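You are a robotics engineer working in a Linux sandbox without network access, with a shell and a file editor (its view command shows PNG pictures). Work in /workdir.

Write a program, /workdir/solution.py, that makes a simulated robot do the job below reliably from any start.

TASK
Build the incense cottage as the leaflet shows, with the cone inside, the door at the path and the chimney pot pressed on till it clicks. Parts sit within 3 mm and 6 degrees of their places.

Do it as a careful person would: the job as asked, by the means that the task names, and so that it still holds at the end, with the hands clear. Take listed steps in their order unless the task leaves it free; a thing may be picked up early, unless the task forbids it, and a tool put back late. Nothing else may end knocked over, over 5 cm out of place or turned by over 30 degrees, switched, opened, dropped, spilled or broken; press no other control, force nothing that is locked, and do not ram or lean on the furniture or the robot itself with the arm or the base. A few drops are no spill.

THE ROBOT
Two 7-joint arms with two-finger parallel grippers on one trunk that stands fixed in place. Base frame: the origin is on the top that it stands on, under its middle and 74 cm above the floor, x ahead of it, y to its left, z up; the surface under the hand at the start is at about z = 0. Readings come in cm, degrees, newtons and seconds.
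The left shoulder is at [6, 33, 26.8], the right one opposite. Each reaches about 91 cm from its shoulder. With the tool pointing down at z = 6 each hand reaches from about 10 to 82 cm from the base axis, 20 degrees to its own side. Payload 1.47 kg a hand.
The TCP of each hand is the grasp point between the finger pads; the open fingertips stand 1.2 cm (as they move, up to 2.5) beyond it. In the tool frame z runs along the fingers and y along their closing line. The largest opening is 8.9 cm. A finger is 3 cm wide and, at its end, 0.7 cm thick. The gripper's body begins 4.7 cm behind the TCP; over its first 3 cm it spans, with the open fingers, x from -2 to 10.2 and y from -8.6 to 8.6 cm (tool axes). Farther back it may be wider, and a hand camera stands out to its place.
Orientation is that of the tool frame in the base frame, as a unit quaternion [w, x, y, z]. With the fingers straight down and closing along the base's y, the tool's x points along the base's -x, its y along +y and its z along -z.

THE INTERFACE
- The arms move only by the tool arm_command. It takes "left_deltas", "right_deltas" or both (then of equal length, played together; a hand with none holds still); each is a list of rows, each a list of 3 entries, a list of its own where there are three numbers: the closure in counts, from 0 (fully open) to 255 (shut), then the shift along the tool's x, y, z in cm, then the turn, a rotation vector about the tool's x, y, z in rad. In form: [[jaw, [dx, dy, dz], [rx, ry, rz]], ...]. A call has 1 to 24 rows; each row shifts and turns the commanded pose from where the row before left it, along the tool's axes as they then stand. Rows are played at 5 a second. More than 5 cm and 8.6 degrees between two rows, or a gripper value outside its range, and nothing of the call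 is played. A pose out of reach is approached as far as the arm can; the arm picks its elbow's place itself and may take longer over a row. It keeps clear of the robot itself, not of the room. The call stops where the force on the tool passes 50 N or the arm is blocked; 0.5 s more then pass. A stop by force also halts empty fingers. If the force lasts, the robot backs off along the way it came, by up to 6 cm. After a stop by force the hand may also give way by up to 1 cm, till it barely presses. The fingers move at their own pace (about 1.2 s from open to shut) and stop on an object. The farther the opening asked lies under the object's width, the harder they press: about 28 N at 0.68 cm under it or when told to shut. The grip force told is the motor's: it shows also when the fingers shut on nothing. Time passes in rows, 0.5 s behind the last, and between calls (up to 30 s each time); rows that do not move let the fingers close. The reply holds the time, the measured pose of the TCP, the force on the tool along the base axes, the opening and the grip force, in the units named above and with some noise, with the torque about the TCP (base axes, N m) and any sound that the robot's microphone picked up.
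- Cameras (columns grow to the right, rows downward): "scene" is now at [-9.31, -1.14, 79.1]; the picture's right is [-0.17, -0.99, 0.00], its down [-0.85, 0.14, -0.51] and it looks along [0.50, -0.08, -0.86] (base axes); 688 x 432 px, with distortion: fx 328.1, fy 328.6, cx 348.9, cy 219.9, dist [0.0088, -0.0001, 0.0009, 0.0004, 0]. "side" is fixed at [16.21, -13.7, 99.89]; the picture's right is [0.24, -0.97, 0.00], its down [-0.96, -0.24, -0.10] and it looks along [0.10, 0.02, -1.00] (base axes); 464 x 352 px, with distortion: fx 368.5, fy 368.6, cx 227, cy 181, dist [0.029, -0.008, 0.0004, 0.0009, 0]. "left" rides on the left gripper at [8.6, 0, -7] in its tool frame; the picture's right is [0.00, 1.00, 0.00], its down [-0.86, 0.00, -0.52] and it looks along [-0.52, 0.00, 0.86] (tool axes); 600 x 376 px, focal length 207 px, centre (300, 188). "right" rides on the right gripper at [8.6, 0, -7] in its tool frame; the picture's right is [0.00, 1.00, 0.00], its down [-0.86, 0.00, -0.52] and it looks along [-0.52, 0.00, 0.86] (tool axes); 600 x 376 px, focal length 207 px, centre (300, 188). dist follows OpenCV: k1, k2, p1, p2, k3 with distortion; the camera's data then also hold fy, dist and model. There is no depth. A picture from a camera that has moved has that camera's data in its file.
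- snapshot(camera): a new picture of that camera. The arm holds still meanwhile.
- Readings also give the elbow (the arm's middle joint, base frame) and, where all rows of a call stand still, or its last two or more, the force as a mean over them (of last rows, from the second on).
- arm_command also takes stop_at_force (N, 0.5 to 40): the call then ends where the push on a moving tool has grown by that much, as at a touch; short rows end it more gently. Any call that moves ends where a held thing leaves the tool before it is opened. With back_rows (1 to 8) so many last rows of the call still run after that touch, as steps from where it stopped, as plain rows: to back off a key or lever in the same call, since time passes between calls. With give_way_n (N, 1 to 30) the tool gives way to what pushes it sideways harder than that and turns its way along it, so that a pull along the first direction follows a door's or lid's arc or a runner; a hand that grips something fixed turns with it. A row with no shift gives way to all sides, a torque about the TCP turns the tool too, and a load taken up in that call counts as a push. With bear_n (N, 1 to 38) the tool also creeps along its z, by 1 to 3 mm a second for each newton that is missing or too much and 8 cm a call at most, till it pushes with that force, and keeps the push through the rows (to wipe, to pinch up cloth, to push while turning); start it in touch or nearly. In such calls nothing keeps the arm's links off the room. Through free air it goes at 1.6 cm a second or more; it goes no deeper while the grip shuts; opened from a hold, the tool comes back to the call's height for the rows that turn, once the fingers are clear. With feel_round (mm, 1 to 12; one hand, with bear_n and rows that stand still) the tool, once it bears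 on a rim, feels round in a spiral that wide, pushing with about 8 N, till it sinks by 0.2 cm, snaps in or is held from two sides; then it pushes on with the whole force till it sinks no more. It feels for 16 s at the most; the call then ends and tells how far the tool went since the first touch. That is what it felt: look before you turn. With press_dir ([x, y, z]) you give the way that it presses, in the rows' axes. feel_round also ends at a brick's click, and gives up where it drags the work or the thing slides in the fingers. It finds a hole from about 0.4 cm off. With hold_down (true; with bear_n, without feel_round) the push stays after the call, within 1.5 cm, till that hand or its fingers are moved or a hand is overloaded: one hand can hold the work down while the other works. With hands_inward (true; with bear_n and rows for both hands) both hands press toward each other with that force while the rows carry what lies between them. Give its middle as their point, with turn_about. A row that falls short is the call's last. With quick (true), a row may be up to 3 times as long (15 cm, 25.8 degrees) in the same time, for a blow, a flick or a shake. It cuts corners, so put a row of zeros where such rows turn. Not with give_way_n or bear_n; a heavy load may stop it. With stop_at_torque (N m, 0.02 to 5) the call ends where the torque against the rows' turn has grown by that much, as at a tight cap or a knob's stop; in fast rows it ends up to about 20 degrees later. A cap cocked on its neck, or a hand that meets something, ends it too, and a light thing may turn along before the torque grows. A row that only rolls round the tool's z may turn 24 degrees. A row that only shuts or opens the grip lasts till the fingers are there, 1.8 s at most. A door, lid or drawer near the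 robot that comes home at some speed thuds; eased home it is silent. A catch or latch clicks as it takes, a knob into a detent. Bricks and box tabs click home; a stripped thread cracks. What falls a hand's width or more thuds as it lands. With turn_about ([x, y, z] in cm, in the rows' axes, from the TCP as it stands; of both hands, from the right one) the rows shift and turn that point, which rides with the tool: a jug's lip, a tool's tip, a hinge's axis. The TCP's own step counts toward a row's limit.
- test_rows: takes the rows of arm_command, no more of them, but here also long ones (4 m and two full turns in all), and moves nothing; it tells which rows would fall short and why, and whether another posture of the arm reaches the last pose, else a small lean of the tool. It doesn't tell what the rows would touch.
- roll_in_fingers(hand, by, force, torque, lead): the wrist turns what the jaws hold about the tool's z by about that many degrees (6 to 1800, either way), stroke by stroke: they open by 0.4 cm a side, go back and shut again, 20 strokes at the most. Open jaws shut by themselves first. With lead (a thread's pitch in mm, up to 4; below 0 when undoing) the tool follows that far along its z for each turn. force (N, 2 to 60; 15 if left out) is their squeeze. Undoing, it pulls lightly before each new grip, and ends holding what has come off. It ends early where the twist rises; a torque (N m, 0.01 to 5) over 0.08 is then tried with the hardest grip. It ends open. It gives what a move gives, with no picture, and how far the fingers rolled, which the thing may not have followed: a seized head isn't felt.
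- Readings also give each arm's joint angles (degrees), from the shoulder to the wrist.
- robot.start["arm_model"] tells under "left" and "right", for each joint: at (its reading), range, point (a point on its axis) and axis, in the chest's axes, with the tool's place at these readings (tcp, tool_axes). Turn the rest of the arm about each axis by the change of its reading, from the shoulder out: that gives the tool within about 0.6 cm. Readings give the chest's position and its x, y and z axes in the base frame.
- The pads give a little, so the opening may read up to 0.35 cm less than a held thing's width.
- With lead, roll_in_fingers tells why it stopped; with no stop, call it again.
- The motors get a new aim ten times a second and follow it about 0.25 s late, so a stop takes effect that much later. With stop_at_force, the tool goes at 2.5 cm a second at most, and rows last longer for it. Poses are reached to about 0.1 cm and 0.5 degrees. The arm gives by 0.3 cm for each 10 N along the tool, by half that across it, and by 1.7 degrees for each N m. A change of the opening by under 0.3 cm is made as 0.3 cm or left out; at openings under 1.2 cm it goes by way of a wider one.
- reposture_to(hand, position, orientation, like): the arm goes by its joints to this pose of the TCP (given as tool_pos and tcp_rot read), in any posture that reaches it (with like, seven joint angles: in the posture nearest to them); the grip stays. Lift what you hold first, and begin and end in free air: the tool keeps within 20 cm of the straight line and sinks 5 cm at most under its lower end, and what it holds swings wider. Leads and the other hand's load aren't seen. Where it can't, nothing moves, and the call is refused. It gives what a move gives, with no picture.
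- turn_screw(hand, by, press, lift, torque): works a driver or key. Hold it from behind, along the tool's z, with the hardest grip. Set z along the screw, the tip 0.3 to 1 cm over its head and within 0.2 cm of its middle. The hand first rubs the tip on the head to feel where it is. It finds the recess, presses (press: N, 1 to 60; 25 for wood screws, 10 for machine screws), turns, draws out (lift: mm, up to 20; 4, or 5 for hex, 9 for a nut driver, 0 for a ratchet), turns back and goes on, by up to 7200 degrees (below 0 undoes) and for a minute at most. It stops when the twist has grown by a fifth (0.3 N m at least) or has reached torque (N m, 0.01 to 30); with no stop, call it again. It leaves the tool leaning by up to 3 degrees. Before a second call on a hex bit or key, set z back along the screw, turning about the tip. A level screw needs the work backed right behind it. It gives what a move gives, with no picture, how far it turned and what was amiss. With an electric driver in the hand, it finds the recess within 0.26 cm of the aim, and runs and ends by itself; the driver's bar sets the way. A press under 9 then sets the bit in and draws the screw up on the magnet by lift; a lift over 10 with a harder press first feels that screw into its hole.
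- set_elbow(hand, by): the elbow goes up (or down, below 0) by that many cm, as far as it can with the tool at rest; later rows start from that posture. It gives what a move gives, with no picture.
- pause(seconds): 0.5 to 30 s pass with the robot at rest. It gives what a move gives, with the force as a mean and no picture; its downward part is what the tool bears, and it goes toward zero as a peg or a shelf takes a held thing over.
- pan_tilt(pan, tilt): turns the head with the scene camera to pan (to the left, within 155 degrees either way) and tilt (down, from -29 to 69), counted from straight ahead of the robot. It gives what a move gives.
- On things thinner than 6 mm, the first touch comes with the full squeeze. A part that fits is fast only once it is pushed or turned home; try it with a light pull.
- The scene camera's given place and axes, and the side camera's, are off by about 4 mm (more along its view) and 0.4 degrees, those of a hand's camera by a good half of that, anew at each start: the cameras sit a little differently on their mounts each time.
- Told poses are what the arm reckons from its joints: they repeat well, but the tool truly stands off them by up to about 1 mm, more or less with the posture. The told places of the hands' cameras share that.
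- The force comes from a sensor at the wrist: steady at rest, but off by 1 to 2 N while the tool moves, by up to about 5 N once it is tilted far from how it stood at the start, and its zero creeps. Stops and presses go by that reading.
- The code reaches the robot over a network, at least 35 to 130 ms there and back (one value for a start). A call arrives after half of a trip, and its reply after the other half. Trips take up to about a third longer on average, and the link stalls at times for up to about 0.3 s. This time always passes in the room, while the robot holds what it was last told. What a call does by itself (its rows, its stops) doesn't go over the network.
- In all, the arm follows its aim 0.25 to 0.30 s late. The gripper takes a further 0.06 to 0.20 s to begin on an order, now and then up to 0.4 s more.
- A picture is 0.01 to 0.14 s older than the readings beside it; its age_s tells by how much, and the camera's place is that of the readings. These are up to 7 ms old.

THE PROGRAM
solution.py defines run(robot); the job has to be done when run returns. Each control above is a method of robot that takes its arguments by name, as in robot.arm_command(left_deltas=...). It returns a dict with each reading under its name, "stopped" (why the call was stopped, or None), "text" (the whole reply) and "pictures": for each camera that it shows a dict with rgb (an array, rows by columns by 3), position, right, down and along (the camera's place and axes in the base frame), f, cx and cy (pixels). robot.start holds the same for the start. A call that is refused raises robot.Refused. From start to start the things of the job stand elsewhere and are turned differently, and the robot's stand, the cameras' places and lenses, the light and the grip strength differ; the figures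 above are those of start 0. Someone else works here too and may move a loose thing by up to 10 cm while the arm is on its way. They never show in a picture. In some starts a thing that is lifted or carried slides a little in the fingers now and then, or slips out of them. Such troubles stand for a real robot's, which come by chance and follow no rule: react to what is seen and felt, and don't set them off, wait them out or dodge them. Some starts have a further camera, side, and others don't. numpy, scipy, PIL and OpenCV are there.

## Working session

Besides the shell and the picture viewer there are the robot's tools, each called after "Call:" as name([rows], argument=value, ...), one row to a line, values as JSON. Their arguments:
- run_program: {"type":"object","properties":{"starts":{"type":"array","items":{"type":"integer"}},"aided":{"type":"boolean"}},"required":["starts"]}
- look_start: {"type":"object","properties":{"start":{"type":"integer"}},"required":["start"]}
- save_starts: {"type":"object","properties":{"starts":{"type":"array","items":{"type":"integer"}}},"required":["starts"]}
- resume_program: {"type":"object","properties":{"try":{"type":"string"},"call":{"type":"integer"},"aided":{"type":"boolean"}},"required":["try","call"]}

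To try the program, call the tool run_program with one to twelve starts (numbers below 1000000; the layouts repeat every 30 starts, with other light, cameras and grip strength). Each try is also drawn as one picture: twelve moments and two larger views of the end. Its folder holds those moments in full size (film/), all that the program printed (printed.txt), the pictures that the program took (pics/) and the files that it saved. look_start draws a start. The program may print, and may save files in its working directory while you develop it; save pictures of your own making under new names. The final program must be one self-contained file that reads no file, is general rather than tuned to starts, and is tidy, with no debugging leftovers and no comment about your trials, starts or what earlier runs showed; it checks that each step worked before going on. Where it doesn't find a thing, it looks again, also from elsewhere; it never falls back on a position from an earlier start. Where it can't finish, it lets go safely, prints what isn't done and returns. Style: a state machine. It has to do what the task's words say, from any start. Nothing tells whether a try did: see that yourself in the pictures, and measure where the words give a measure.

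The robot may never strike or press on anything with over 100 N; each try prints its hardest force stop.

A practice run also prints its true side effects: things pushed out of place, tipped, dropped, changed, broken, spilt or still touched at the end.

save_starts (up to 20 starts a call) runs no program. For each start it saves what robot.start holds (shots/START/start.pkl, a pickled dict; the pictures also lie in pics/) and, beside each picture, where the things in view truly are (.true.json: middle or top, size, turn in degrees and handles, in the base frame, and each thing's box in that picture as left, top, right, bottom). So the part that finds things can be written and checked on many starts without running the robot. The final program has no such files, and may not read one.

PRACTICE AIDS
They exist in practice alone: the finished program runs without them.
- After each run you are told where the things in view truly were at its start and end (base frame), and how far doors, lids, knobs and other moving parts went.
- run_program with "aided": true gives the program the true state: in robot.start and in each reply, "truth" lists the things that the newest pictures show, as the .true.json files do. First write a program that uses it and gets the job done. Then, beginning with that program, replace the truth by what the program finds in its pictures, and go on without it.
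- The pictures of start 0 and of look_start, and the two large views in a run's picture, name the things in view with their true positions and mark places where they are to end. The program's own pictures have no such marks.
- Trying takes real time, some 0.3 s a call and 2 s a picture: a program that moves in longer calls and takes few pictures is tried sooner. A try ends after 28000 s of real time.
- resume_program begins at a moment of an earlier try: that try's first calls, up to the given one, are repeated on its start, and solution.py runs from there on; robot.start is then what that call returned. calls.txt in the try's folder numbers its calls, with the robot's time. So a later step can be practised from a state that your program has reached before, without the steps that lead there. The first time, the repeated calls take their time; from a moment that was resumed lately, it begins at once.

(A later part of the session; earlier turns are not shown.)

```bash
cd /workdir && ls -la . src dev && wc -l src/*.py && cat build.sh && cat dev/footer.py && cat src/a_geom.py src/b_kit.py
```

```text
.:
total 132
drwxr-xr-x  9 agent agent  4096 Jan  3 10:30 .
drwxr-xr-x 22 root  root   4096 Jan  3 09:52 ..
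-rwxr-xr-x  1 agent agent   187 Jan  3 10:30 build.sh
drwxr-xr-x  2 agent agent  4096 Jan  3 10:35 dev
drwxr-xr-x  2 agent agent  4096 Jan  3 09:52 pics
drwxr-xr-x 18 agent agent  4096 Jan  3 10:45 runs
drwxr-xr-x 32 agent agent  4096 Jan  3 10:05 shots
-rw-r--r--  1 agent agent 59328 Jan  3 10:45 solution.py
drwxr-xr-x  2 agent agent  4096 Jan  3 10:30 src
drwxr-xr-x  3 agent agent  4096 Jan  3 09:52 start0
-rw-r--r--  1 agent agent   657 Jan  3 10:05 tab.py
-rw-r--r--  1 agent agent 27561 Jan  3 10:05 tab.txt
drwxr-xr-x  2 agent agent  4096 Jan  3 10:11 view

dev:
total 72
drwxr-xr-x 2 agent agent 4096 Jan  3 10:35 .
drwxr-xr-x 9 agent agent 4096 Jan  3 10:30 ..
-rw-r--r-- 1 agent agent  355 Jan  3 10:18 cals.py
-rw-r--r-- 1 agent agent 2430 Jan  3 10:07 explib.py
-rw-r--r-- 1 agent agent 2893 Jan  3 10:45 footer.py
-rw-r--r-- 1 agent agent 2631 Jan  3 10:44 lib.py
-rw-r--r-- 1 agent agent  670 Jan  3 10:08 mont.py
-rw-r--r-- 1 agent agent 1025 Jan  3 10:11 rect.py
-rw-r--r-- 1 agent agent  670 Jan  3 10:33 shw.py
-rw-r--r-- 1 agent agent  682 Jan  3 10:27 t1.py
-rw-r--r-- 1 agent agent  674 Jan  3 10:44 t2.py
-rw-r--r-- 1 agent agent  552 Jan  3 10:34 t3.py
-rw-r--r-- 1 agent agent  773 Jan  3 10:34 t4.py
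-rw-r--r-- 1 agent agent 1101 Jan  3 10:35 t5.py
-rw-r--r-- 1 agent agent 4753 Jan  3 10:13 t_cal.py
-rw-r--r-- 1 agent agent 3223 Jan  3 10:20 t_col.py
-rw-r--r-- 1 agent agent 2923 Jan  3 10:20 t_over.py

src:
total 80
drwxr-xr-x 2 agent agent  4096 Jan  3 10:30 .
drwxr-xr-x 9 agent agent  4096 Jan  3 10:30 ..
-rw-r--r-- 1 agent agent  6368 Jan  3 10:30 a_geom.py
-rw-r--r-- 1 agent agent  4314 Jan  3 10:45 b_kit.py
-rw-r--r-- 1 agent agent 13776 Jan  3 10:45 c_vision.py
-rw-r--r-- 1 agent agent  5884 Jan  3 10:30 d_motion.py
-rw-r--r-- 1 agent agent  7438 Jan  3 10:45 e_bench.py
-rw-r--r-- 1 agent agent  4714 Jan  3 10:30 f_plan.py
-rw-r--r-- 1 agent agent 13941 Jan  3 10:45 g_task.py
  180 src/a_geom.py
   91 src/b_kit.py
  278 src/c_vision.py
  146 src/d_motion.py
  158 src/e_bench.py
   97 src/f_plan.py
  306 src/g_task.py
 1256 total
#!/bin/sh
cd /workdir && cat src/*.py > solution.py && if [ "$1" != final ]; then cat dev/footer.py $1 >> solution.py; fi && python3 -c "import ast;ast.parse(open('solution.py').read())"


# ---- development only
import pickle as _pickle, time as _time, traceback as _tb
_REC, _B = [], [None]
def log(*a):
    print("   ", *a)
def _show(at): return '(%.2f %.2f %.2f yaw %.1f tilt %.1f)'%(*at[:3,3],yaw_of(at),between(at[:3,2],Z))
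_look = Arm.look
def _look2(self):
    if not self.settled:
        self.link.call("pause", seconds=0.5); self.settled = True
    r = self.link.robot.snapshot(camera=self.name); data = r["pictures"][self.name]; b = _B[0]
    _REC.append(dict(data={k: v for k, v in data.items()}, tool=self.tool, opening=self.opening, arm=self.name, state=b.state_name, part=b.part and b.part.name,
                     correction=self.camera.correction.copy(), grey=self.camera.grey.copy(), calibrated=self.camera.calibrated, truth=r.get("truth"),
                     in_hand=b.in_hand, things=[(t.name, None if t.at is None else t.at.copy(), getattr(t, "placed", None)) for t in [b.bench.base, *b.bench.racks, *b.bench.parts]]))
    key = b.part and {"outer end wall": "end wall", "inner end wall": "end wall", "roof": "cottage roof"}.get(b.part.name, b.part.name)
    tr = [t for t in (r.get("truth") or []) if t["name"] == key]
    tr.sort(key=lambda t: norm(np.array(t["centre"]) - self.tool[:3, 3]))
    print("    picture", len(_REC) - 1, *[(t["centre"], t["yaw"], t["tilt"], "in tool", carry(inverse(self.tool), t["centre"]).round(2).tolist()) for t in tr[:1]])
    return Picture(data, self.camera, self.tool, self.opening)
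Arm.look = _look2
_call = Link.call
def _call2(self, control, **a):
    r = _call(self, control, **a)
    extra = {k: v for k, v in r.items() if not k.startswith(("left", "right", "chest", "head")) and k not in ("truth", "text", "time_s", "pictures") and v}
    extra = {k: (v[:110] if isinstance(v, str) else v) for k, v in extra.items() if not k.startswith("stopped in")}
    if "as much as" in extra.get("stopped", ""): del extra["stopped"]
    if extra: print("    !!", control, extra)
    return r
Link.call = _call2
def run(robot):
    b = _B[0] = Builder(robot); t0 = _time.time()
    state = b.make_room
    try:
        while state:
            b.state_name = getattr(state, "__name__", None) or state.func.__name__
            print("%6.1f %5.0f %5.0f" % (b.link.readings["time_s"], _time.time() - t0, _time.process_time()), b.state_name, b.part and b.part.name, b.arm.name)
            state = state()
            if b.state_name == "find_parts":
                for t in [b.bench.base, *b.bench.racks, *b.bench.parts]:
                    if not getattr(t, "placed", False): print("       ", t.name, None if t.at is None else _show(t.at))
                print("        leaflet", b.bench.leaflet_foot)
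    except Exception:
        print("CRASH", _tb.format_exc())
    finally:
        for d in _REC:
            d["data"]["rgb"] = np.asarray(d["data"]["rgb"], np.uint8)
        _pickle.dump(_REC, open("rec.pkl", "wb"))
import collections
import functools
import itertools

import cv2
import numpy as np
from scipy.spatial import ConvexHull
from scipy.spatial.transform import Rotation

# ------------------------------------------------------------------ geometry
# Lengths are in cm, angles in degrees; a pose is a 4 x 4 matrix.

X, Y, Z = np.eye(3)


def pose(place=(0, 0, 0), turn=None):
    out = np.eye(4)
    out[:3, 3] = place
    if turn is not None:
        out[:3, :3] = turn
    return out


def rot(axis, degrees):
    return Rotation.from_rotvec(np.asarray(axis, float) * np.radians(degrees)).as_matrix()


def flat(x, y, z, yaw):
    return pose((x, y, z), rot(Z, yaw))


def shifted(at, by):
    return pose(at[:3, 3] + by, at[:3, :3])


def inverse(at):
    return pose(-at[:3, :3].T @ at[:3, 3], at[:3, :3].T)


def carry(at, points):
    return np.asarray(points, float) @ at[:3, :3].T + at[:3, 3]


def rotvec(turn):
    return Rotation.from_matrix(turn).as_rotvec()


def twist(six):
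    """The pose of a shift (cm) and a rotation vector (rad)."""
    return pose(six[:3], Rotation.from_rotvec(six[3:]).as_matrix())


def yaw_of(at):
    return np.degrees(np.arctan2(at[1, 0], at[0, 0]))


def wrap(angle, period=360.0):
    return (angle + period / 2) % period - period / 2


def norm(v, axis=-1):
    return np.linalg.norm(v, axis=axis)


def unit(v):
    v = np.asarray(v, float)
    return v / np.maximum(norm(v), 1e-9)[..., None]


def between(a, b):
    """The angle between two directions."""
    return np.degrees(np.arccos(np.clip(unit(a) @ unit(b), -1, 1)))


def apart(a, b):
    """Distance and angle between two poses."""
    return norm(a[:3, 3] - b[:3, 3]), np.degrees(norm(rotvec(a[:3, :3].T @ b[:3, :3])))


class Solid:
    """A convex body: its corners, its bounding planes and its edges."""

    def __init__(self, corners):
        self.corners = np.array(corners, float)
        hull = ConvexHull(self.corners)
        self.planes = np.unique(hull.equations.round(5) + 0.0, axis=0)
        self.facets = self.corners[hull.simplices]
        self.edges = []
        for i, (facet, others) in enumerate(zip(hull.simplices, hull.neighbors)):
            for k, j in enumerate(others):
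                n1, n2 = hull.equations[[i, j], :3]
                if i < j and n1 @ n2 < 0.9999:
                    self.edges.append((*self.corners[np.delete(facet, k)], n1, n2))

    def depth(self, points):
        """Signed distance of the points from the surface (never too large), negative inside."""
        return (points @ self.planes[:, :3].T + self.planes[:, 3]).max(axis=-1)

    def scatter(self, step):
        """Points strewn over the surface, about a step apart."""
        a, b, c = self.facets.transpose(1, 0, 2)
        area = norm(np.cross(b - a, c - a)) / 2
        random = np.random.default_rng(0)
        picks = random.choice(len(area), int(area.sum() / step ** 2) + 1, p=area / area.sum())
        return (self.facets[picks] * random.dirichlet((1, 1, 1), len(picks))[..., None]).sum(axis=1)

    def hides(self, eye, points, slack=0.03):
        """Whether the solid stands between the eye and each point."""
        start = self.planes[:, :3] @ eye + self.planes[:, 3] + slack
        rate = (points - eye) @ self.planes[:, :3].T
        cut = -start / np.where(np.abs(rate) < 1e-9, 1e-9, rate)
        enter = np.where(rate < -1e-9, cut, 0).max(axis=1)
        leave = np.where(rate >= -1e-9, cut, 1).min(axis=1)
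        return np.maximum(enter, 0) < np.minimum(leave, 1)


def box(x0, x1, y0, y1, z0, z1):
    return Solid(list(itertools.product((x0, x1), (y0, y1), (z0, z1))))


def plate(outline, thickness):
    """A convex outline in x and z, thick along y."""
    return Solid([(x, y, z) for x, z in outline for y in (-thickness / 2, thickness / 2)])


def circle(radius, z, x=0.0, y=0.0, sides=24):
    angles = np.arange(sides) * 2 * np.pi / sides
    return [(x + radius * np.cos(a), y + radius * np.sin(a), z) for a in angles]


def turned(*profile):
    """A round body from (radius, z) pairs."""
    return Solid([p for radius, z in profile for p in circle(radius, z)])


def oblong(x, y, length, width, z):
    return [(x + a * length / 2, y + b * width / 2, z) for a, b in ((-1, -1), (1, -1), (1, 1), (-1, 1))]


def thin_out(points, count):
    return points[np.linspace(0, len(points) - 1, min(count, len(points))).astype(int)]


class Shape:
    """A thing's model: convex solids, and marks (outlines drawn on a face, with that face's normal).

    It is kept as points along its edges, for fitting, and points on its faces, for finding.
    """

    def __init__(self, colour, solids, marks=(), step=0.25):
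        self.colour, self.solids = colour, solids
        self.corners = np.vstack([s.corners for s in solids])
        self.middle = (self.corners.min(axis=0) + self.corners.max(axis=0)) / 2
        self.radius = norm(self.corners - self.middle).max()
        lines = [edge for solid in solids for edge in solid.edges]
        for outline, normal in marks:
            ring = np.array(outline, float)
            lines += [(a, b, normal, normal) for a, b in zip(ring, np.roll(ring, -1, axis=0))]
        rows = []
        for a, b, n1, n2 in lines:
            count = max(1, round(norm(b - a) / step))
            rows += [(a + (b - a) * (k + 0.5) / count, unit(b - a), n1, n2) for k in range(count)]
        point, along, n1, n2 = np.array(rows).transpose(1, 0, 2)
        side = unit(n1 - n2) * 0.02
        bare = (self.depth(point + 0.01 * n1 - side) > 0) & (self.depth(point + 0.01 * n2 + side) > 0)
        bare &= (self.depth(point + 0.01 * n1 + side) > 0) & (self.depth(point + 0.01 * n2 - side) > 0)
        self.point, self.along, self.n1, self.n2 = point[bare], along[bare], n1[bare], n2[bare]
        bend = (self.n1 * self.n2).sum(axis=1)
        self.is_mark = bend > 0.99995
        self.is_sharp = (bend < 0.85) | self.is_mark
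        self.skin = np.vstack([self.point[~self.is_mark]] + [s.scatter(2 * step) for s in solids])
        self.skin = self.skin[self.depth(self.skin) > -0.01]

    def depth(self, points):
        return np.min([s.depth(points) for s in self.solids], axis=0)

    def hides(self, at, eye, points):
        back = inverse(at)
        eye, points = carry(back, eye), carry(back, points)
        return np.any([s.hides(eye, points) for s in self.solids], axis=0)


# ------------------------------------------------------------------- the kit
# Walls and firs lie in their x-z plane, with z = 0 at the shoulder above the tab.

THICK, TAB, WALL_HEIGHT = 0.9, 0.85, 6.6
BASE_TOP, RACK_TOP = 2.4, 2.0
HOUSE = (-3.2, 1.4)


def tab(width):
    return box(-width / 2, width / 2, -THICK / 2, THICK / 2, -TAB, 0)


def wall(width, tab_width, openings):
    marks = [([(x0, side * THICK / 2, z0), (x1, side * THICK / 2, z0), (x1, side * THICK / 2, z1),
               (x0, side * THICK / 2, z1)], side * Y) for x0, x1, z0, z1 in openings for side in (-1, 1)]
    return Shape("pale", [box(-width / 2, width / 2, -THICK / 2, THICK / 2, 0, WALL_HEIGHT), tab(tab_width)], marks)


def panes(middle):
    return [(middle + a, middle + b, z0, z1)
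            for a, b in ((-1.15, -0.2), (0.2, 1.15)) for z0, z1 in ((2.5, 3.6), (4.0, 5.1))]


def fir(half, height, tab_width):
    tiers = [plate([(s * w, z * height / 3) for w, z in ((low * half, k), (high * half, k + 1)) for s in (-1, 1)], THICK)
             for k, (low, high) in enumerate(((1.0, 0.55), (0.79, 0.37), (0.56, 0.1)))]
    return Shape("green", tiers + [tab(tab_width)], step=0.2)


def base_shape():
    outline = [(a * x, b * y) for a in (-1, 1) for b in (-1, 1) for x, y in ((9.7, 7.5), (10.5, 6.7))]
    x, y = HOUSE
    slots = [(x, y + 3.55, 5.7, 1), (x, y - 3.55, 5.7, 1), (x + 4.75, y, 1, 4.1), (x - 4.75, y, 1, 4.1),
             (6.8, 4.0, 2.3, 1), (7.6, -2.5, 1.5, 1)]
    stones = [(-3.2, -3.7, 2, 0.9), (-2.9, -5.0, 2, 0.9), (-3.3, -6.3, 2, 0.9)]
    marks = [oblong(*slot, BASE_TOP) for slot in slots + stones] + [circle(1.46, BASE_TOP, x, y)]
    return Shape("pale", [Solid([(a, b, z) for a, b in outline for z in (0, BASE_TOP)])],
                 [(mark, Z) for mark in marks], step=0.35)


def roof_shape():
    gable = [(x, s * y, z) for x in (-5.7, 5.7) for s in (-1, 1) for y, z in ((4.6, 0.6), (4.6, 1.0), (0, 3.85))]
    return Shape("red", [Solid(gable), box(-4.2, 4.2, -3.0, 3.0, 0, 0.6), box(-1.3, 1.3, -1.3, 1.3, 2.9, 6.4),
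                         turned((0.78, 6.4), (0.78, 7.0), (0.58, 7.2))])


BASE = base_shape()
RACK = Shape("tan", [box(-5, 5, -8, 8, 0, RACK_TOP)], step=0.5)
CUP = Shape("gold", [turned((1.38, 0), (1.38, 2.17))], [(circle(0.95, 2.18), Z)])
CONE = Shape("purple", [turned((0.8, 0), (0.8, 0.5), (0.3, 3.4))], step=0.15)
POT = Shape("orange", [turned((1.1, 0), (1.1, 2.15)), turned((1.2, 2.15), (1.2, 2.47))], [(circle(0.8, 2.5), Z)])
ROOF = roof_shape()
WINDOW_WALL = wall(8.4, 5.6, panes(-2.05) + panes(2.05))
DOOR_WALL = wall(8.4, 5.6, [(-1.2, 1.2, 0.3, 4.85), (-3.35, -2.05, 3.1, 4.8), (2.05, 3.35, 3.1, 4.8)])
END_WALL = wall(8.0, 4.0, panes(0))
TALL_FIR = fir(2.3, 8.8, 2.2)
SHORT_FIR = fir(1.8, 5.8, 1.4)

# ----------------------------------------------------------------- the hands

FULL_OPENING = 8.9


def tip_reach(opening):
    """How far beyond the TCP the fingertips stand: the fingers swing on links of 5.5 cm."""
    return np.sqrt(5.5 ** 2 - (opening / 2 - 0.9) ** 2) - 3.0


@functools.lru_cache(maxsize=None)
def hand_shape(millimetres, camera):
    """Fingers, links and housing in the tool frame, with or without the camera on its bracket."""
    tip, half = tip_reach(millimetres / 10), millimetres / 20
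    solids = [Solid([(a * x, b * y, z) for a in (-1, 1) for b in (-1, 1)
                     for x, y, z in ((2.7, 5.2, -6.3), (3.9, 5.6, -13.0), (4.3, 4.3, -29.0))])]
    for side in (-1, 1):
        for width, outline in (
                (1.55, [(half, tip), (half + 0.7, tip), (half + 0.7, tip - 4.3), (half, tip - 4.3)]),
                (0.9, [(half, tip - 0.9), (half + 1.25, tip - 0.9), (half + 1.25, tip - 4.3), (half, tip - 4.3)]),
                (1.5, [(half + 0.2, tip - 4.1), (half + 1.6, tip - 3.9), (half + 3.6, tip - 5.7),
                       (half + 3.9, tip - 6.6), (5.2, -9.6), (1.2, -7.4)])):
            solids.append(Solid([(x, side * y, z) for x in (-width, width) for y, z in outline]))
    if camera:
        solids += [box(7.0, 10.8, -2.2, 2.2, -10.0, -6.0), box(3.0, 9.0, -1.0, 1.0, -14.0, -8.0),
                   box(-6.5, -3.5, -1.5, 1.5, -14.0, -9.0)]
    return Shape(None, solids, step=0.5)


def hand(opening, camera=True):
    return hand_shape(int(round(np.clip(opening, 0, FULL_OPENING) * 10)), camera)
```

```bash
cd /workdir && cat src/c_vision.py src/d_motion.py
```

```text
# -------------------------------------------------------------------- seeing

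# Each colour is a choice of ranges: hue, saturation, and brightness relative to the base's grey.
COLOURS = {
    "pale": [((-999, 999), (-1, 0.17), (0.42, 9))],
    "tan": [((25.5, 38), (0.28, 0.72), (0.3, 9))],
    "gold": [((27, 58), (0.56, 2), (0.15, 9))],
    "purple": [((250, 315), (0.2, 0.8), (0.15, 9))],
    "green": [((85, 146), (0.15, 0.6), (0.15, 9))],
    "red": [((2, 17), (0.36, 0.8), (0.22, 9))],
    "orange": [((-5, 26), (0.63, 2), (-1, 9)), ((12, 28), (0.44, 2), (1.0, 9))],
}


class Camera:
    """What has been learnt of a hand camera: how it sits on its mount, and how it sees the base's grey."""

    def __init__(self):
        self.correction = np.zeros(6)
        self.grey = np.array([152.0, 150.0, 143.0])
        self.calibrated = False


class Picture:
    """A hand camera's picture, with the pose and opening of the hand that took it."""

    def __init__(self, data, camera, tool, opening):
        self.camera, self.tool, self.opening = camera, tool, opening
        self.rgb = cv2.GaussianBlur(np.asarray(data["rgb"], np.float32), (0, 0), 0.6)
        u, _, vt = np.linalg.svd(np.column_stack([data["right"], data["down"], data["along"]]))
        self.told = pose(data["position"], u @ vt)
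        self.focal = np.array([data["f"], data.get("fy", data["f"])])
        self.centre = np.array([data["cx"], data["cy"]]) - 0.5
        self.size = np.array(self.rgb.shape[1::-1])
        self.refresh()

    def refresh(self):
        """Take over the camera's present calibration."""
        self.eye = self.told @ twist(self.camera.correction)
        self.maps = {}
        margin = 3 if self.camera.calibrated else 15
        self.covered = cv2.dilate(self.silhouette(hand(self.opening, False), self.tool), np.ones((margin, margin)))

    def pixels(self, in_camera):
        return in_camera[..., :2] / np.maximum(in_camera[..., 2:], 0.2) * self.focal + self.centre

    def project(self, points):
        return self.pixels(carry(inverse(self.eye), points))

    def silhouette(self, shape, at):
        mask = np.zeros(self.rgb.shape[:2], np.uint8)
        for solid in shape.solids:
            corners = np.clip(self.project(carry(at, solid.corners)), -2e4, 2e4)
            cv2.fillConvexPoly(mask, cv2.convexHull(np.int32(np.round(corners * 8))), 1, shift=3)
        return mask

    def at(self, image, pixels):
        index = np.clip(np.rint(pixels), 0, self.size - 1).astype(np.int32)
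        return image[index[..., 1], index[..., 0]]

    def shows(self, pixels):
        """Whether these pixels lie in the picture and are not covered by the hand."""
        return ((pixels > 2) & (pixels < self.size - 3)).all(axis=-1) & (self.at(self.covered, pixels) == 0)

    def colour(self, name):
        """For each pixel, how well it has this colour: 0 to 1."""
        if name not in self.maps:
            hsv = cv2.cvtColor(np.float32(self.rgb / self.camera.grey / 2), cv2.COLOR_RGB2HSV)
            values = (hsv[..., 0] + 30) % 360 - 30, hsv[..., 1], 2 * hsv[..., 2]
            self.maps[name] = np.max([
                np.min([np.clip(0.5 + np.minimum(v - low, high - v) / soft, 0, 1)
                        for v, (low, high), soft in zip(values, ranges, (4, 0.1, 0.15))], axis=0)
                for ranges in COLOURS[name]], axis=0).astype(np.float32)
        return self.maps[name]

    def outline(self, shape, at, others=()):
        """The shape's edge points that can be seen: their indices, pixels, and normals in the picture.

        A normal points out of the shape where the edge is part of its silhouette, which is also told.
        """
        eye, turn = self.eye[:3, 3], at[:3, :3]
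        points = carry(at, shape.point)
        view = (eye - points) @ turn
        front1, front2 = (shape.n1 * view).sum(axis=1) > 0, (shape.n2 * view).sum(axis=1) > 0
        rim = front1 != front2
        steep = (shape.n1 * unit(view)).sum(axis=1) > 0.25
        wanted = rim | (front1 & shape.is_sharp & (steep | ~shape.is_mark))
        index = np.flatnonzero(wanted & self.shows(self.project(points)) & (points[:, 2] > -0.3))
        for other, other_at in [(shape, at), *others]:
            index = index[~other.hides(other_at, eye, points[index])]
        pixels = self.project(points[index])
        normals = unit(self.project(points[index] + 0.01 * shape.along[index] @ turn.T) - pixels)[:, ::-1] * (1, -1)
        outward = self.project(points[index] + 0.01 * (shape.n1 + shape.n2)[index] @ turn.T) - pixels
        normals *= np.where((normals * outward).sum(axis=1) < 0, -1, 1)[:, None]
        return index, pixels, normals, rim[index]

    def edges(self, pixels, normals, rim, colour, reach):
        """Seek an edge along each normal; gives its offset in pixels and its strength."""
        if not len(pixels):
            return np.zeros(0), np.zeros(0)
        steps = np.arange(-reach - 1, reach + 1.01, 0.5)
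        line = pixels[:, None] + steps[:, None] * normals[:, None]
        aside = (normals[:, ::-1] * (1, -1))[:, None]

        def across(image):
            return sum(cv2.remap(image, np.float32(line + k * aside), None, cv2.INTER_CUBIC,
                                 borderMode=cv2.BORDER_REPLICATE) for k in (-1, 0, 1)) / 3

        rgb, own = across(self.rgb), across(self.colour(colour))
        rise = norm(rgb[:, 2:] - rgb[:, :-2])
        rise = np.hypot(rise, 25 * rim[:, None] * np.maximum(own[:, :-2] - own[:, 2:], 0))
        before, here, after = rise[:, :-2], rise[:, 1:-1], rise[:, 2:]
        peaks = np.where((here > before) & (here >= after) & self.shows(line[:, 2:-2]), here, 0)
        best = (np.sqrt(peaks) * np.exp(-0.5 * (steps[2:-2] / reach) ** 2)).argmax(axis=1)
        a, b, c, strength = (v[np.arange(len(best)), best] for v in (before, here, after, peaks))
        return steps[2:-2][best] + np.clip(0.25 * (a - c) / np.minimum(a - 2 * b + c, -1e-6), -0.3, 0.3), strength


EDGE_STRENGTH = 5.0
NEAR, WIDE = (2.5, 1.5, 1.5), (7, 4.5, 2.5, 1.5, 1.5)


def adjust(scene, sigma, reaches):
    """Find the numbers for which models' edges lie best on the pictures' edges.

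    scene(numbers) lists (picture, its eye, shape, its pose, the things that may hide it).
    The numbers are expected near zero, within sigma. Gives them and their covariance.
    """
    sigma = np.asarray(sigma, float)
    numbers, prior = np.zeros(len(sigma)), np.diag(sigma ** -2)
    weight_sum = prior
    for reach in reaches:
        matches = []
        for picture, eye, shape, at, others in scene(numbers):
            picture.eye = eye
            index, pixels, normals, rim = picture.outline(shape, at, others)
            offset, strength = picture.edges(pixels, normals, rim, shape.colour, reach)
            good = strength > EDGE_STRENGTH
            matches.append((shape.point[index[good]], (pixels + offset[:, None] * normals)[good], normals[good],
                            np.minimum(strength[good] / 15, 1)))

        def misses(trial):
            return np.concatenate([((picture.pixels(carry(inverse(eye) @ at, points)) - found) * normals).sum(axis=1)
                                   for (picture, eye, _, at, _), (points, found, normals, _)
                                   in zip(scene(trial), matches)])

        miss, trust = misses(numbers), np.concatenate([m[3] for m in matches])
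        slope = np.column_stack([(misses(numbers + step) - miss) / 1e-4 for step in 1e-4 * np.eye(len(sigma))])
        step = np.zeros(len(sigma))
        for scale in reach * np.array([2, 1, 0.7, 0.5, 0.4, 0.4]):
            weighted = slope.T * trust / (1 + ((miss + slope @ step) / scale) ** 2) ** 2
            weight_sum = weighted @ slope + prior
            step = -np.linalg.solve(weight_sum, weighted @ miss + prior @ numbers)
        numbers = numbers + step
    return numbers, np.linalg.inv(weight_sum)


def nudged(at, pivot, axes, numbers):
    """A pose shifted along and turned about the given axes, at a pivot."""
    frame = pose(pivot, axes)
    return frame @ twist(numbers) @ inverse(frame) @ at


# How far a pose may be off: shifts in cm, then turns in rad.
STANDING = (1.0, 1.0, 0.004, 1e-4, 1e-4, 0.2)
UPRIGHT = (1.0, 1.0, 0.1, 1e-4, 1e-4, 0.2)
ANYHOW = (1.0, 1.0, 1.0, 0.3, 0.3, 0.3)


def fit(pictures, shape, at, others=(), sigma=STANDING, reaches=WIDE, axes=None):
    """The pose near the given one that fits the pictures best. sigma is told along the axes."""
    pivot = carry(at, shape.middle)

    def scene(numbers):
        moved = nudged(at, pivot, axes, numbers)
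        return [(picture, picture.eye, shape, moved, others) for picture in pictures]

    return nudged(at, pivot, axes, adjust(scene, sigma, reaches)[0])


def evidence(pictures, shape, at, others=(), marks_only=False):
    """How well the pictures bear out a pose, 0 to 1: edges where it has them, and its colour within."""
    on_edge, coloured = [], []
    for picture in pictures:
        index, pixels, normals, rim = picture.outline(shape, at, others)
        offset, strength = picture.edges(pixels, normals, rim, shape.colour, 2.0)
        hit = (np.abs(offset) < 1.0) & (strength > EDGE_STRENGTH)
        on_edge.append(hit[shape.is_mark[index]] if marks_only else hit[rim | shape.is_mark[index]])
        points = carry(at, shape.middle + 0.9 * (thin_out(shape.skin, 200) - shape.middle))
        pixels = picture.project(points)
        seen = picture.shows(pixels)
        for other, other_at in others:
            seen &= ~other.hides(other_at, picture.eye[:3, 3], points)
        coloured.append(picture.at(picture.colour(shape.colour), pixels[seen]))
    on_edge, coloured = np.concatenate(on_edge), np.concatenate(coloured)
    if len(on_edge) < 10 or len(coloured) < 10:
        return 0.0
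    return float(on_edge.mean() * min(1.0, coloured.mean() / 0.7))


def calibrate(camera, pictures, base, others):
    """Find how the camera sits on its mount from pictures of the base; gives the base's pose."""
    def placed(numbers):
        return nudged(base, base[:3, 3], None, [*numbers[6:8], -base[2, 3], 0, 0, numbers[8]])

    def scene(numbers):
        correction = twist(camera.correction + numbers[:6])
        return [(picture, picture.told @ correction, BASE, placed(numbers), others) for picture in pictures]

    numbers, _ = adjust(scene, [0.3] * 3 + [0.005] * 3 + [1, 1, 0.1], (9, 6, 4, 2.5, 1.5, 1.5))
    base = placed(numbers)
    camera.correction = camera.correction + numbers[:6]
    camera.calibrated = True
    plain = carry(base, [(x, y, BASE_TOP) for x in np.arange(3, 9.5, 0.5) for y in (-6, -5, -4, -1, 0, 1, 2, 6)])
    greys = []
    for picture in pictures:
        picture.refresh()
        pixels = picture.project(plain)
        greys.append(picture.at(picture.rgb, pixels[picture.shows(pixels)]))
    if sum(map(len, greys)):
        camera.grey = np.median(np.vstack(greys), axis=0)
    return base


def search(pictures, shape, rests, area, count=5):
    """Likely poses of a shape, the best first. It lies in one of the rests (poses at x = y = 0), within an area.

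    A pose scores by the shape's colour on its faces, and by the want of it just outside its outline.
    """
    gap = float(np.clip(shape.radius * 0.07, 0.25, 0.7))
    (x0, x1), (y0, y1) = area
    grid = np.array([(x, y, 0) for x in np.arange(x0, x1, 1.6 * gap) for y in np.arange(y0, y1, 1.6 * gap)])
    inner = shape.middle + 0.85 * (thin_out(shape.skin, 40) - shape.middle)
    border = thin_out(np.flatnonzero(~shape.is_mark), 110)
    maps = [picture.colour(shape.colour) for picture in pictures]
    grown = [cv2.dilate(image, np.ones((7, 7))) for image in maps]

    def mean_colour(images, points_in, weights_in=None):
        total, seen_count = 0, 0
        for k, (picture, image) in enumerate(zip(pictures, images)):
            pixels = picture.project(points_in[k] if weights_in else points_in)
            seen = picture.shows(pixels) * (weights_in[k] if weights_in else 1)
            total = total + (picture.at(image, pixels) * seen).sum(axis=-1)
            seen_count = seen_count + seen.sum(axis=-1)
        return total / np.maximum(seen_count, 1), seen_count

    found, likely = [], {}
    for rest in rests:
        middle = carry(rest, shape.middle)
        height = round(middle[2], 1)
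        if height not in likely:
            likely[height] = grid[mean_colour(grown, grid[:, None] + height * Z)[0] > 0.55]
        shifts = likely[height] - middle * (1, 1, 0)
        inside, seen_count = mean_colour(maps, shifts[:, None] + carry(rest, inner))
        keep = (inside > 0.45) & (seen_count > 0.8 * len(inner))
        shifts, inside = shifts[keep], inside[keep]
        if not len(shifts):
            continue
        points = shifts[:, None] + carry(rest, shape.point[border])
        n1, n2, along = (v[border] @ rest[:3, :3].T for v in (shape.n1, shape.n2, shape.along))
        beyond, rims = [], []
        for picture in pictures:
            view = picture.eye[:3, 3] - points
            out = unit(np.cross(along, view))
            beyond.append(points + 1.3 * gap * out * np.sign((out * (n1 + n2)).sum(axis=-1, keepdims=True)))
            rims.append(((n1 * view).sum(axis=-1) > 0) != ((n2 * view).sum(axis=-1) > 0))
        score = inside - 0.8 * mean_colour(maps, beyond, rims)[0]
        found += [(score[k], shifted(rest, shifts[k])) for k in np.argsort(-score)[:30]]
    best = []
    for _, at in sorted(found, key=lambda entry: -entry[0]):
        if all(norm(carry(at, shape.middle) - carry(other, shape.middle)) > 0.3 * shape.radius + 0.6
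               or apart(at, other)[1] > 40 for other in best):
            best.append(at)
            if len(best) == count:
                break
    return best


# -------------------------------------------------------------------- moving

DOWN = np.diag([-1.0, 1.0, -1.0])
STILL = [0.0, 0.0, 0.0]
WRIST = 24.7


def pointing_down(yaw):
    return rot(Z, yaw) @ DOWN


def yaw_and_lean(at):
    """Split a tool's orientation into a yaw and, after it, a lean about a level axis (a rotation vector)."""
    axis = np.cross(-Z, at[:3, 2])
    lean = unit(axis) * np.radians(between(-Z, at[:3, 2]))
    return yaw_of(Rotation.from_rotvec(-lean).as_matrix() @ at[:3, :3] @ DOWN), lean


def blend(a, b, share):
    turn = Rotation.from_rotvec(share * rotvec(a[:3, :3].T @ b[:3, :3])).as_matrix()
    return pose(a[:3, 3] + share * (b[:3, 3] - a[:3, 3]), a[:3, :3] @ turn)


def at_height(at, z):
    return shifted(at, (z - at[2, 3]) * Z)


def thin_way(poses):
    return [poses[k] for k in np.unique(np.linspace(0, len(poses) - 1, 10).round().astype(int))]


class Link:
    """The robot, and its latest readings."""

    def __init__(self, robot):
        self.robot, self.readings = robot, robot.start

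    def call(self, control, **arguments):
        self.readings = getattr(self.robot, control)(**arguments)
        return self.readings


class Arm:
    """One arm with its hand and camera. aim is the pose that it was last told."""

    def __init__(self, link, name):
        self.link, self.name = link, name
        self.side = 1 if name == "left" else -1
        self.shoulder = np.array([6.0, 33.0 * self.side, 26.8])
        self.camera = Camera()
        self.aim = self.tool
        self.jaw = 0
        self.settled = False

    def reading(self, what):
        return self.link.readings[f"{self.name}_{what}"]

    @property
    def tool(self):
        w, x, y, z = self.reading("tcp_rot")
        return pose(self.reading("tool_pos"), Rotation.from_quat([x, y, z, w]).as_matrix())

    @property
    def opening(self):
        return self.reading("opening")

    def rows(self, start, poses, step, turn):
        """Rows that lead from start through the poses, none longer than step and turn."""
        rows = []
        for goal in poses:
            distance, angle = apart(start, goal)
            count = max(1, int(np.ceil(max(distance / step, angle / turn) - 1e-6)))
            way = [blend(start, goal, k / count) for k in range(count + 1)]
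            for a, b in zip(way, way[1:]):
                move = inverse(a) @ b
                rows.append([self.jaw, move[:3, 3].tolist(), rotvec(move[:3, :3]).tolist()])
            start = goal
        return rows

    def play(self, rows, **options):
        return self.link.call("arm_command", **{self.name + "_deltas": rows}, **options)

    def follow(self, poses, step=3.0, turn=8.0, settle=False, **options):
        """Move through the poses. Gives why the move was stopped, or None."""
        rows = self.rows(self.aim, poses, step, turn) + [[self.jaw, STILL, STILL]] * (2 if settle else 0)
        for first in range(0, len(rows), 24):
            stopped = self.play(rows[first:first + 24], **options)["stopped"]
            if stopped:
                self.aim, self.settled = self.tool, False
                return stopped
        self.aim, self.settled = poses[-1], settle
        distance, angle = apart(self.aim, self.tool)
        if settle and distance < 0.4 and angle < 2:
            self.aim = blend(self.aim, self.tool, 0.6)
        return None

    def set_opening(self, opening):
        self.jaw = int(np.clip(round(255 * (1 - opening / FULL_OPENING)), 0, 255))
        self.play([[self.jaw, STILL, STILL]])

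    def look(self):
        if not self.settled:
            self.link.call("pause", seconds=0.5)
            self.settled = True
        data = self.link.robot.snapshot(camera=self.name)["pictures"][self.name]
        return Picture(data, self.camera, self.tool, self.opening)

    def polar(self, at):
        """A tool pose seen from the shoulder: bearing, radius and height of the wrist, roll, and lean.

        Roll is the tool's yaw less the bearing; the last joint allows it from about 0 to 360.
        """
        yaw, lean = yaw_and_lean(at)
        wrist = at[:3, 3] - WRIST * at[:3, 2] - self.shoulder
        bearing = np.degrees(np.arctan2(wrist[1], wrist[0]))
        return np.array([bearing, norm(wrist[:2]), at[2, 3], (yaw - bearing) % 360, *lean])

    def arc(self, start, goal, from_here=True):
        """Poses from start to goal that swing round the shoulder and keep the last joint within its range."""
        a, b = self.polar(start), self.polar(goal)
        if from_here:
            a[3] -= 360 * round((a[3] - 180 - self.side * self.reading("joint angles")[6]) / 360)
        turn = abs(b[0] + b[3] - a[0] - a[3]) + np.degrees(norm(b[4:] - a[4:]))
        count = int(max(apart(start, goal)[0] / 2.7, turn / 7.5)) + 1
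        poses = []
        for k in range(1, count + 1):
            bearing, radius, z, roll, *lean = a + (b - a) * k / count
            axes = Rotation.from_rotvec(lean).as_matrix() @ pointing_down(bearing + roll)
            poses.append(at_height(pose(self.shoulder + radius * rot(Z, bearing)[:, 0] + WRIST * axes[:, 2], axes), z))
        return poses

    def strain(self, at):
        """A cost for how near a pose is to the end of the arm's reach or of the last joint's range."""
        stretch = norm(at[:3, 3] - WRIST * at[:3, 2] - self.shoulder)
        off_middle = abs(self.polar(at)[3] - (185 if self.side > 0 else 170))
        return (max(0, stretch - 64) ** 2 + max(0, 28 - stretch) ** 2) / 12 + max(0, off_middle - 125) ** 2 / 150

    def reaches(self, poses):
        """Whether the arm can follow these poses from where it is."""
        rows = self.rows(self.aim, poses, 100, 100)
        try:
            return "fall short" not in self.link.robot.test_rows(**{self.name + "_deltas": rows})["text"]
        except self.link.robot.Refused:
            return False
```

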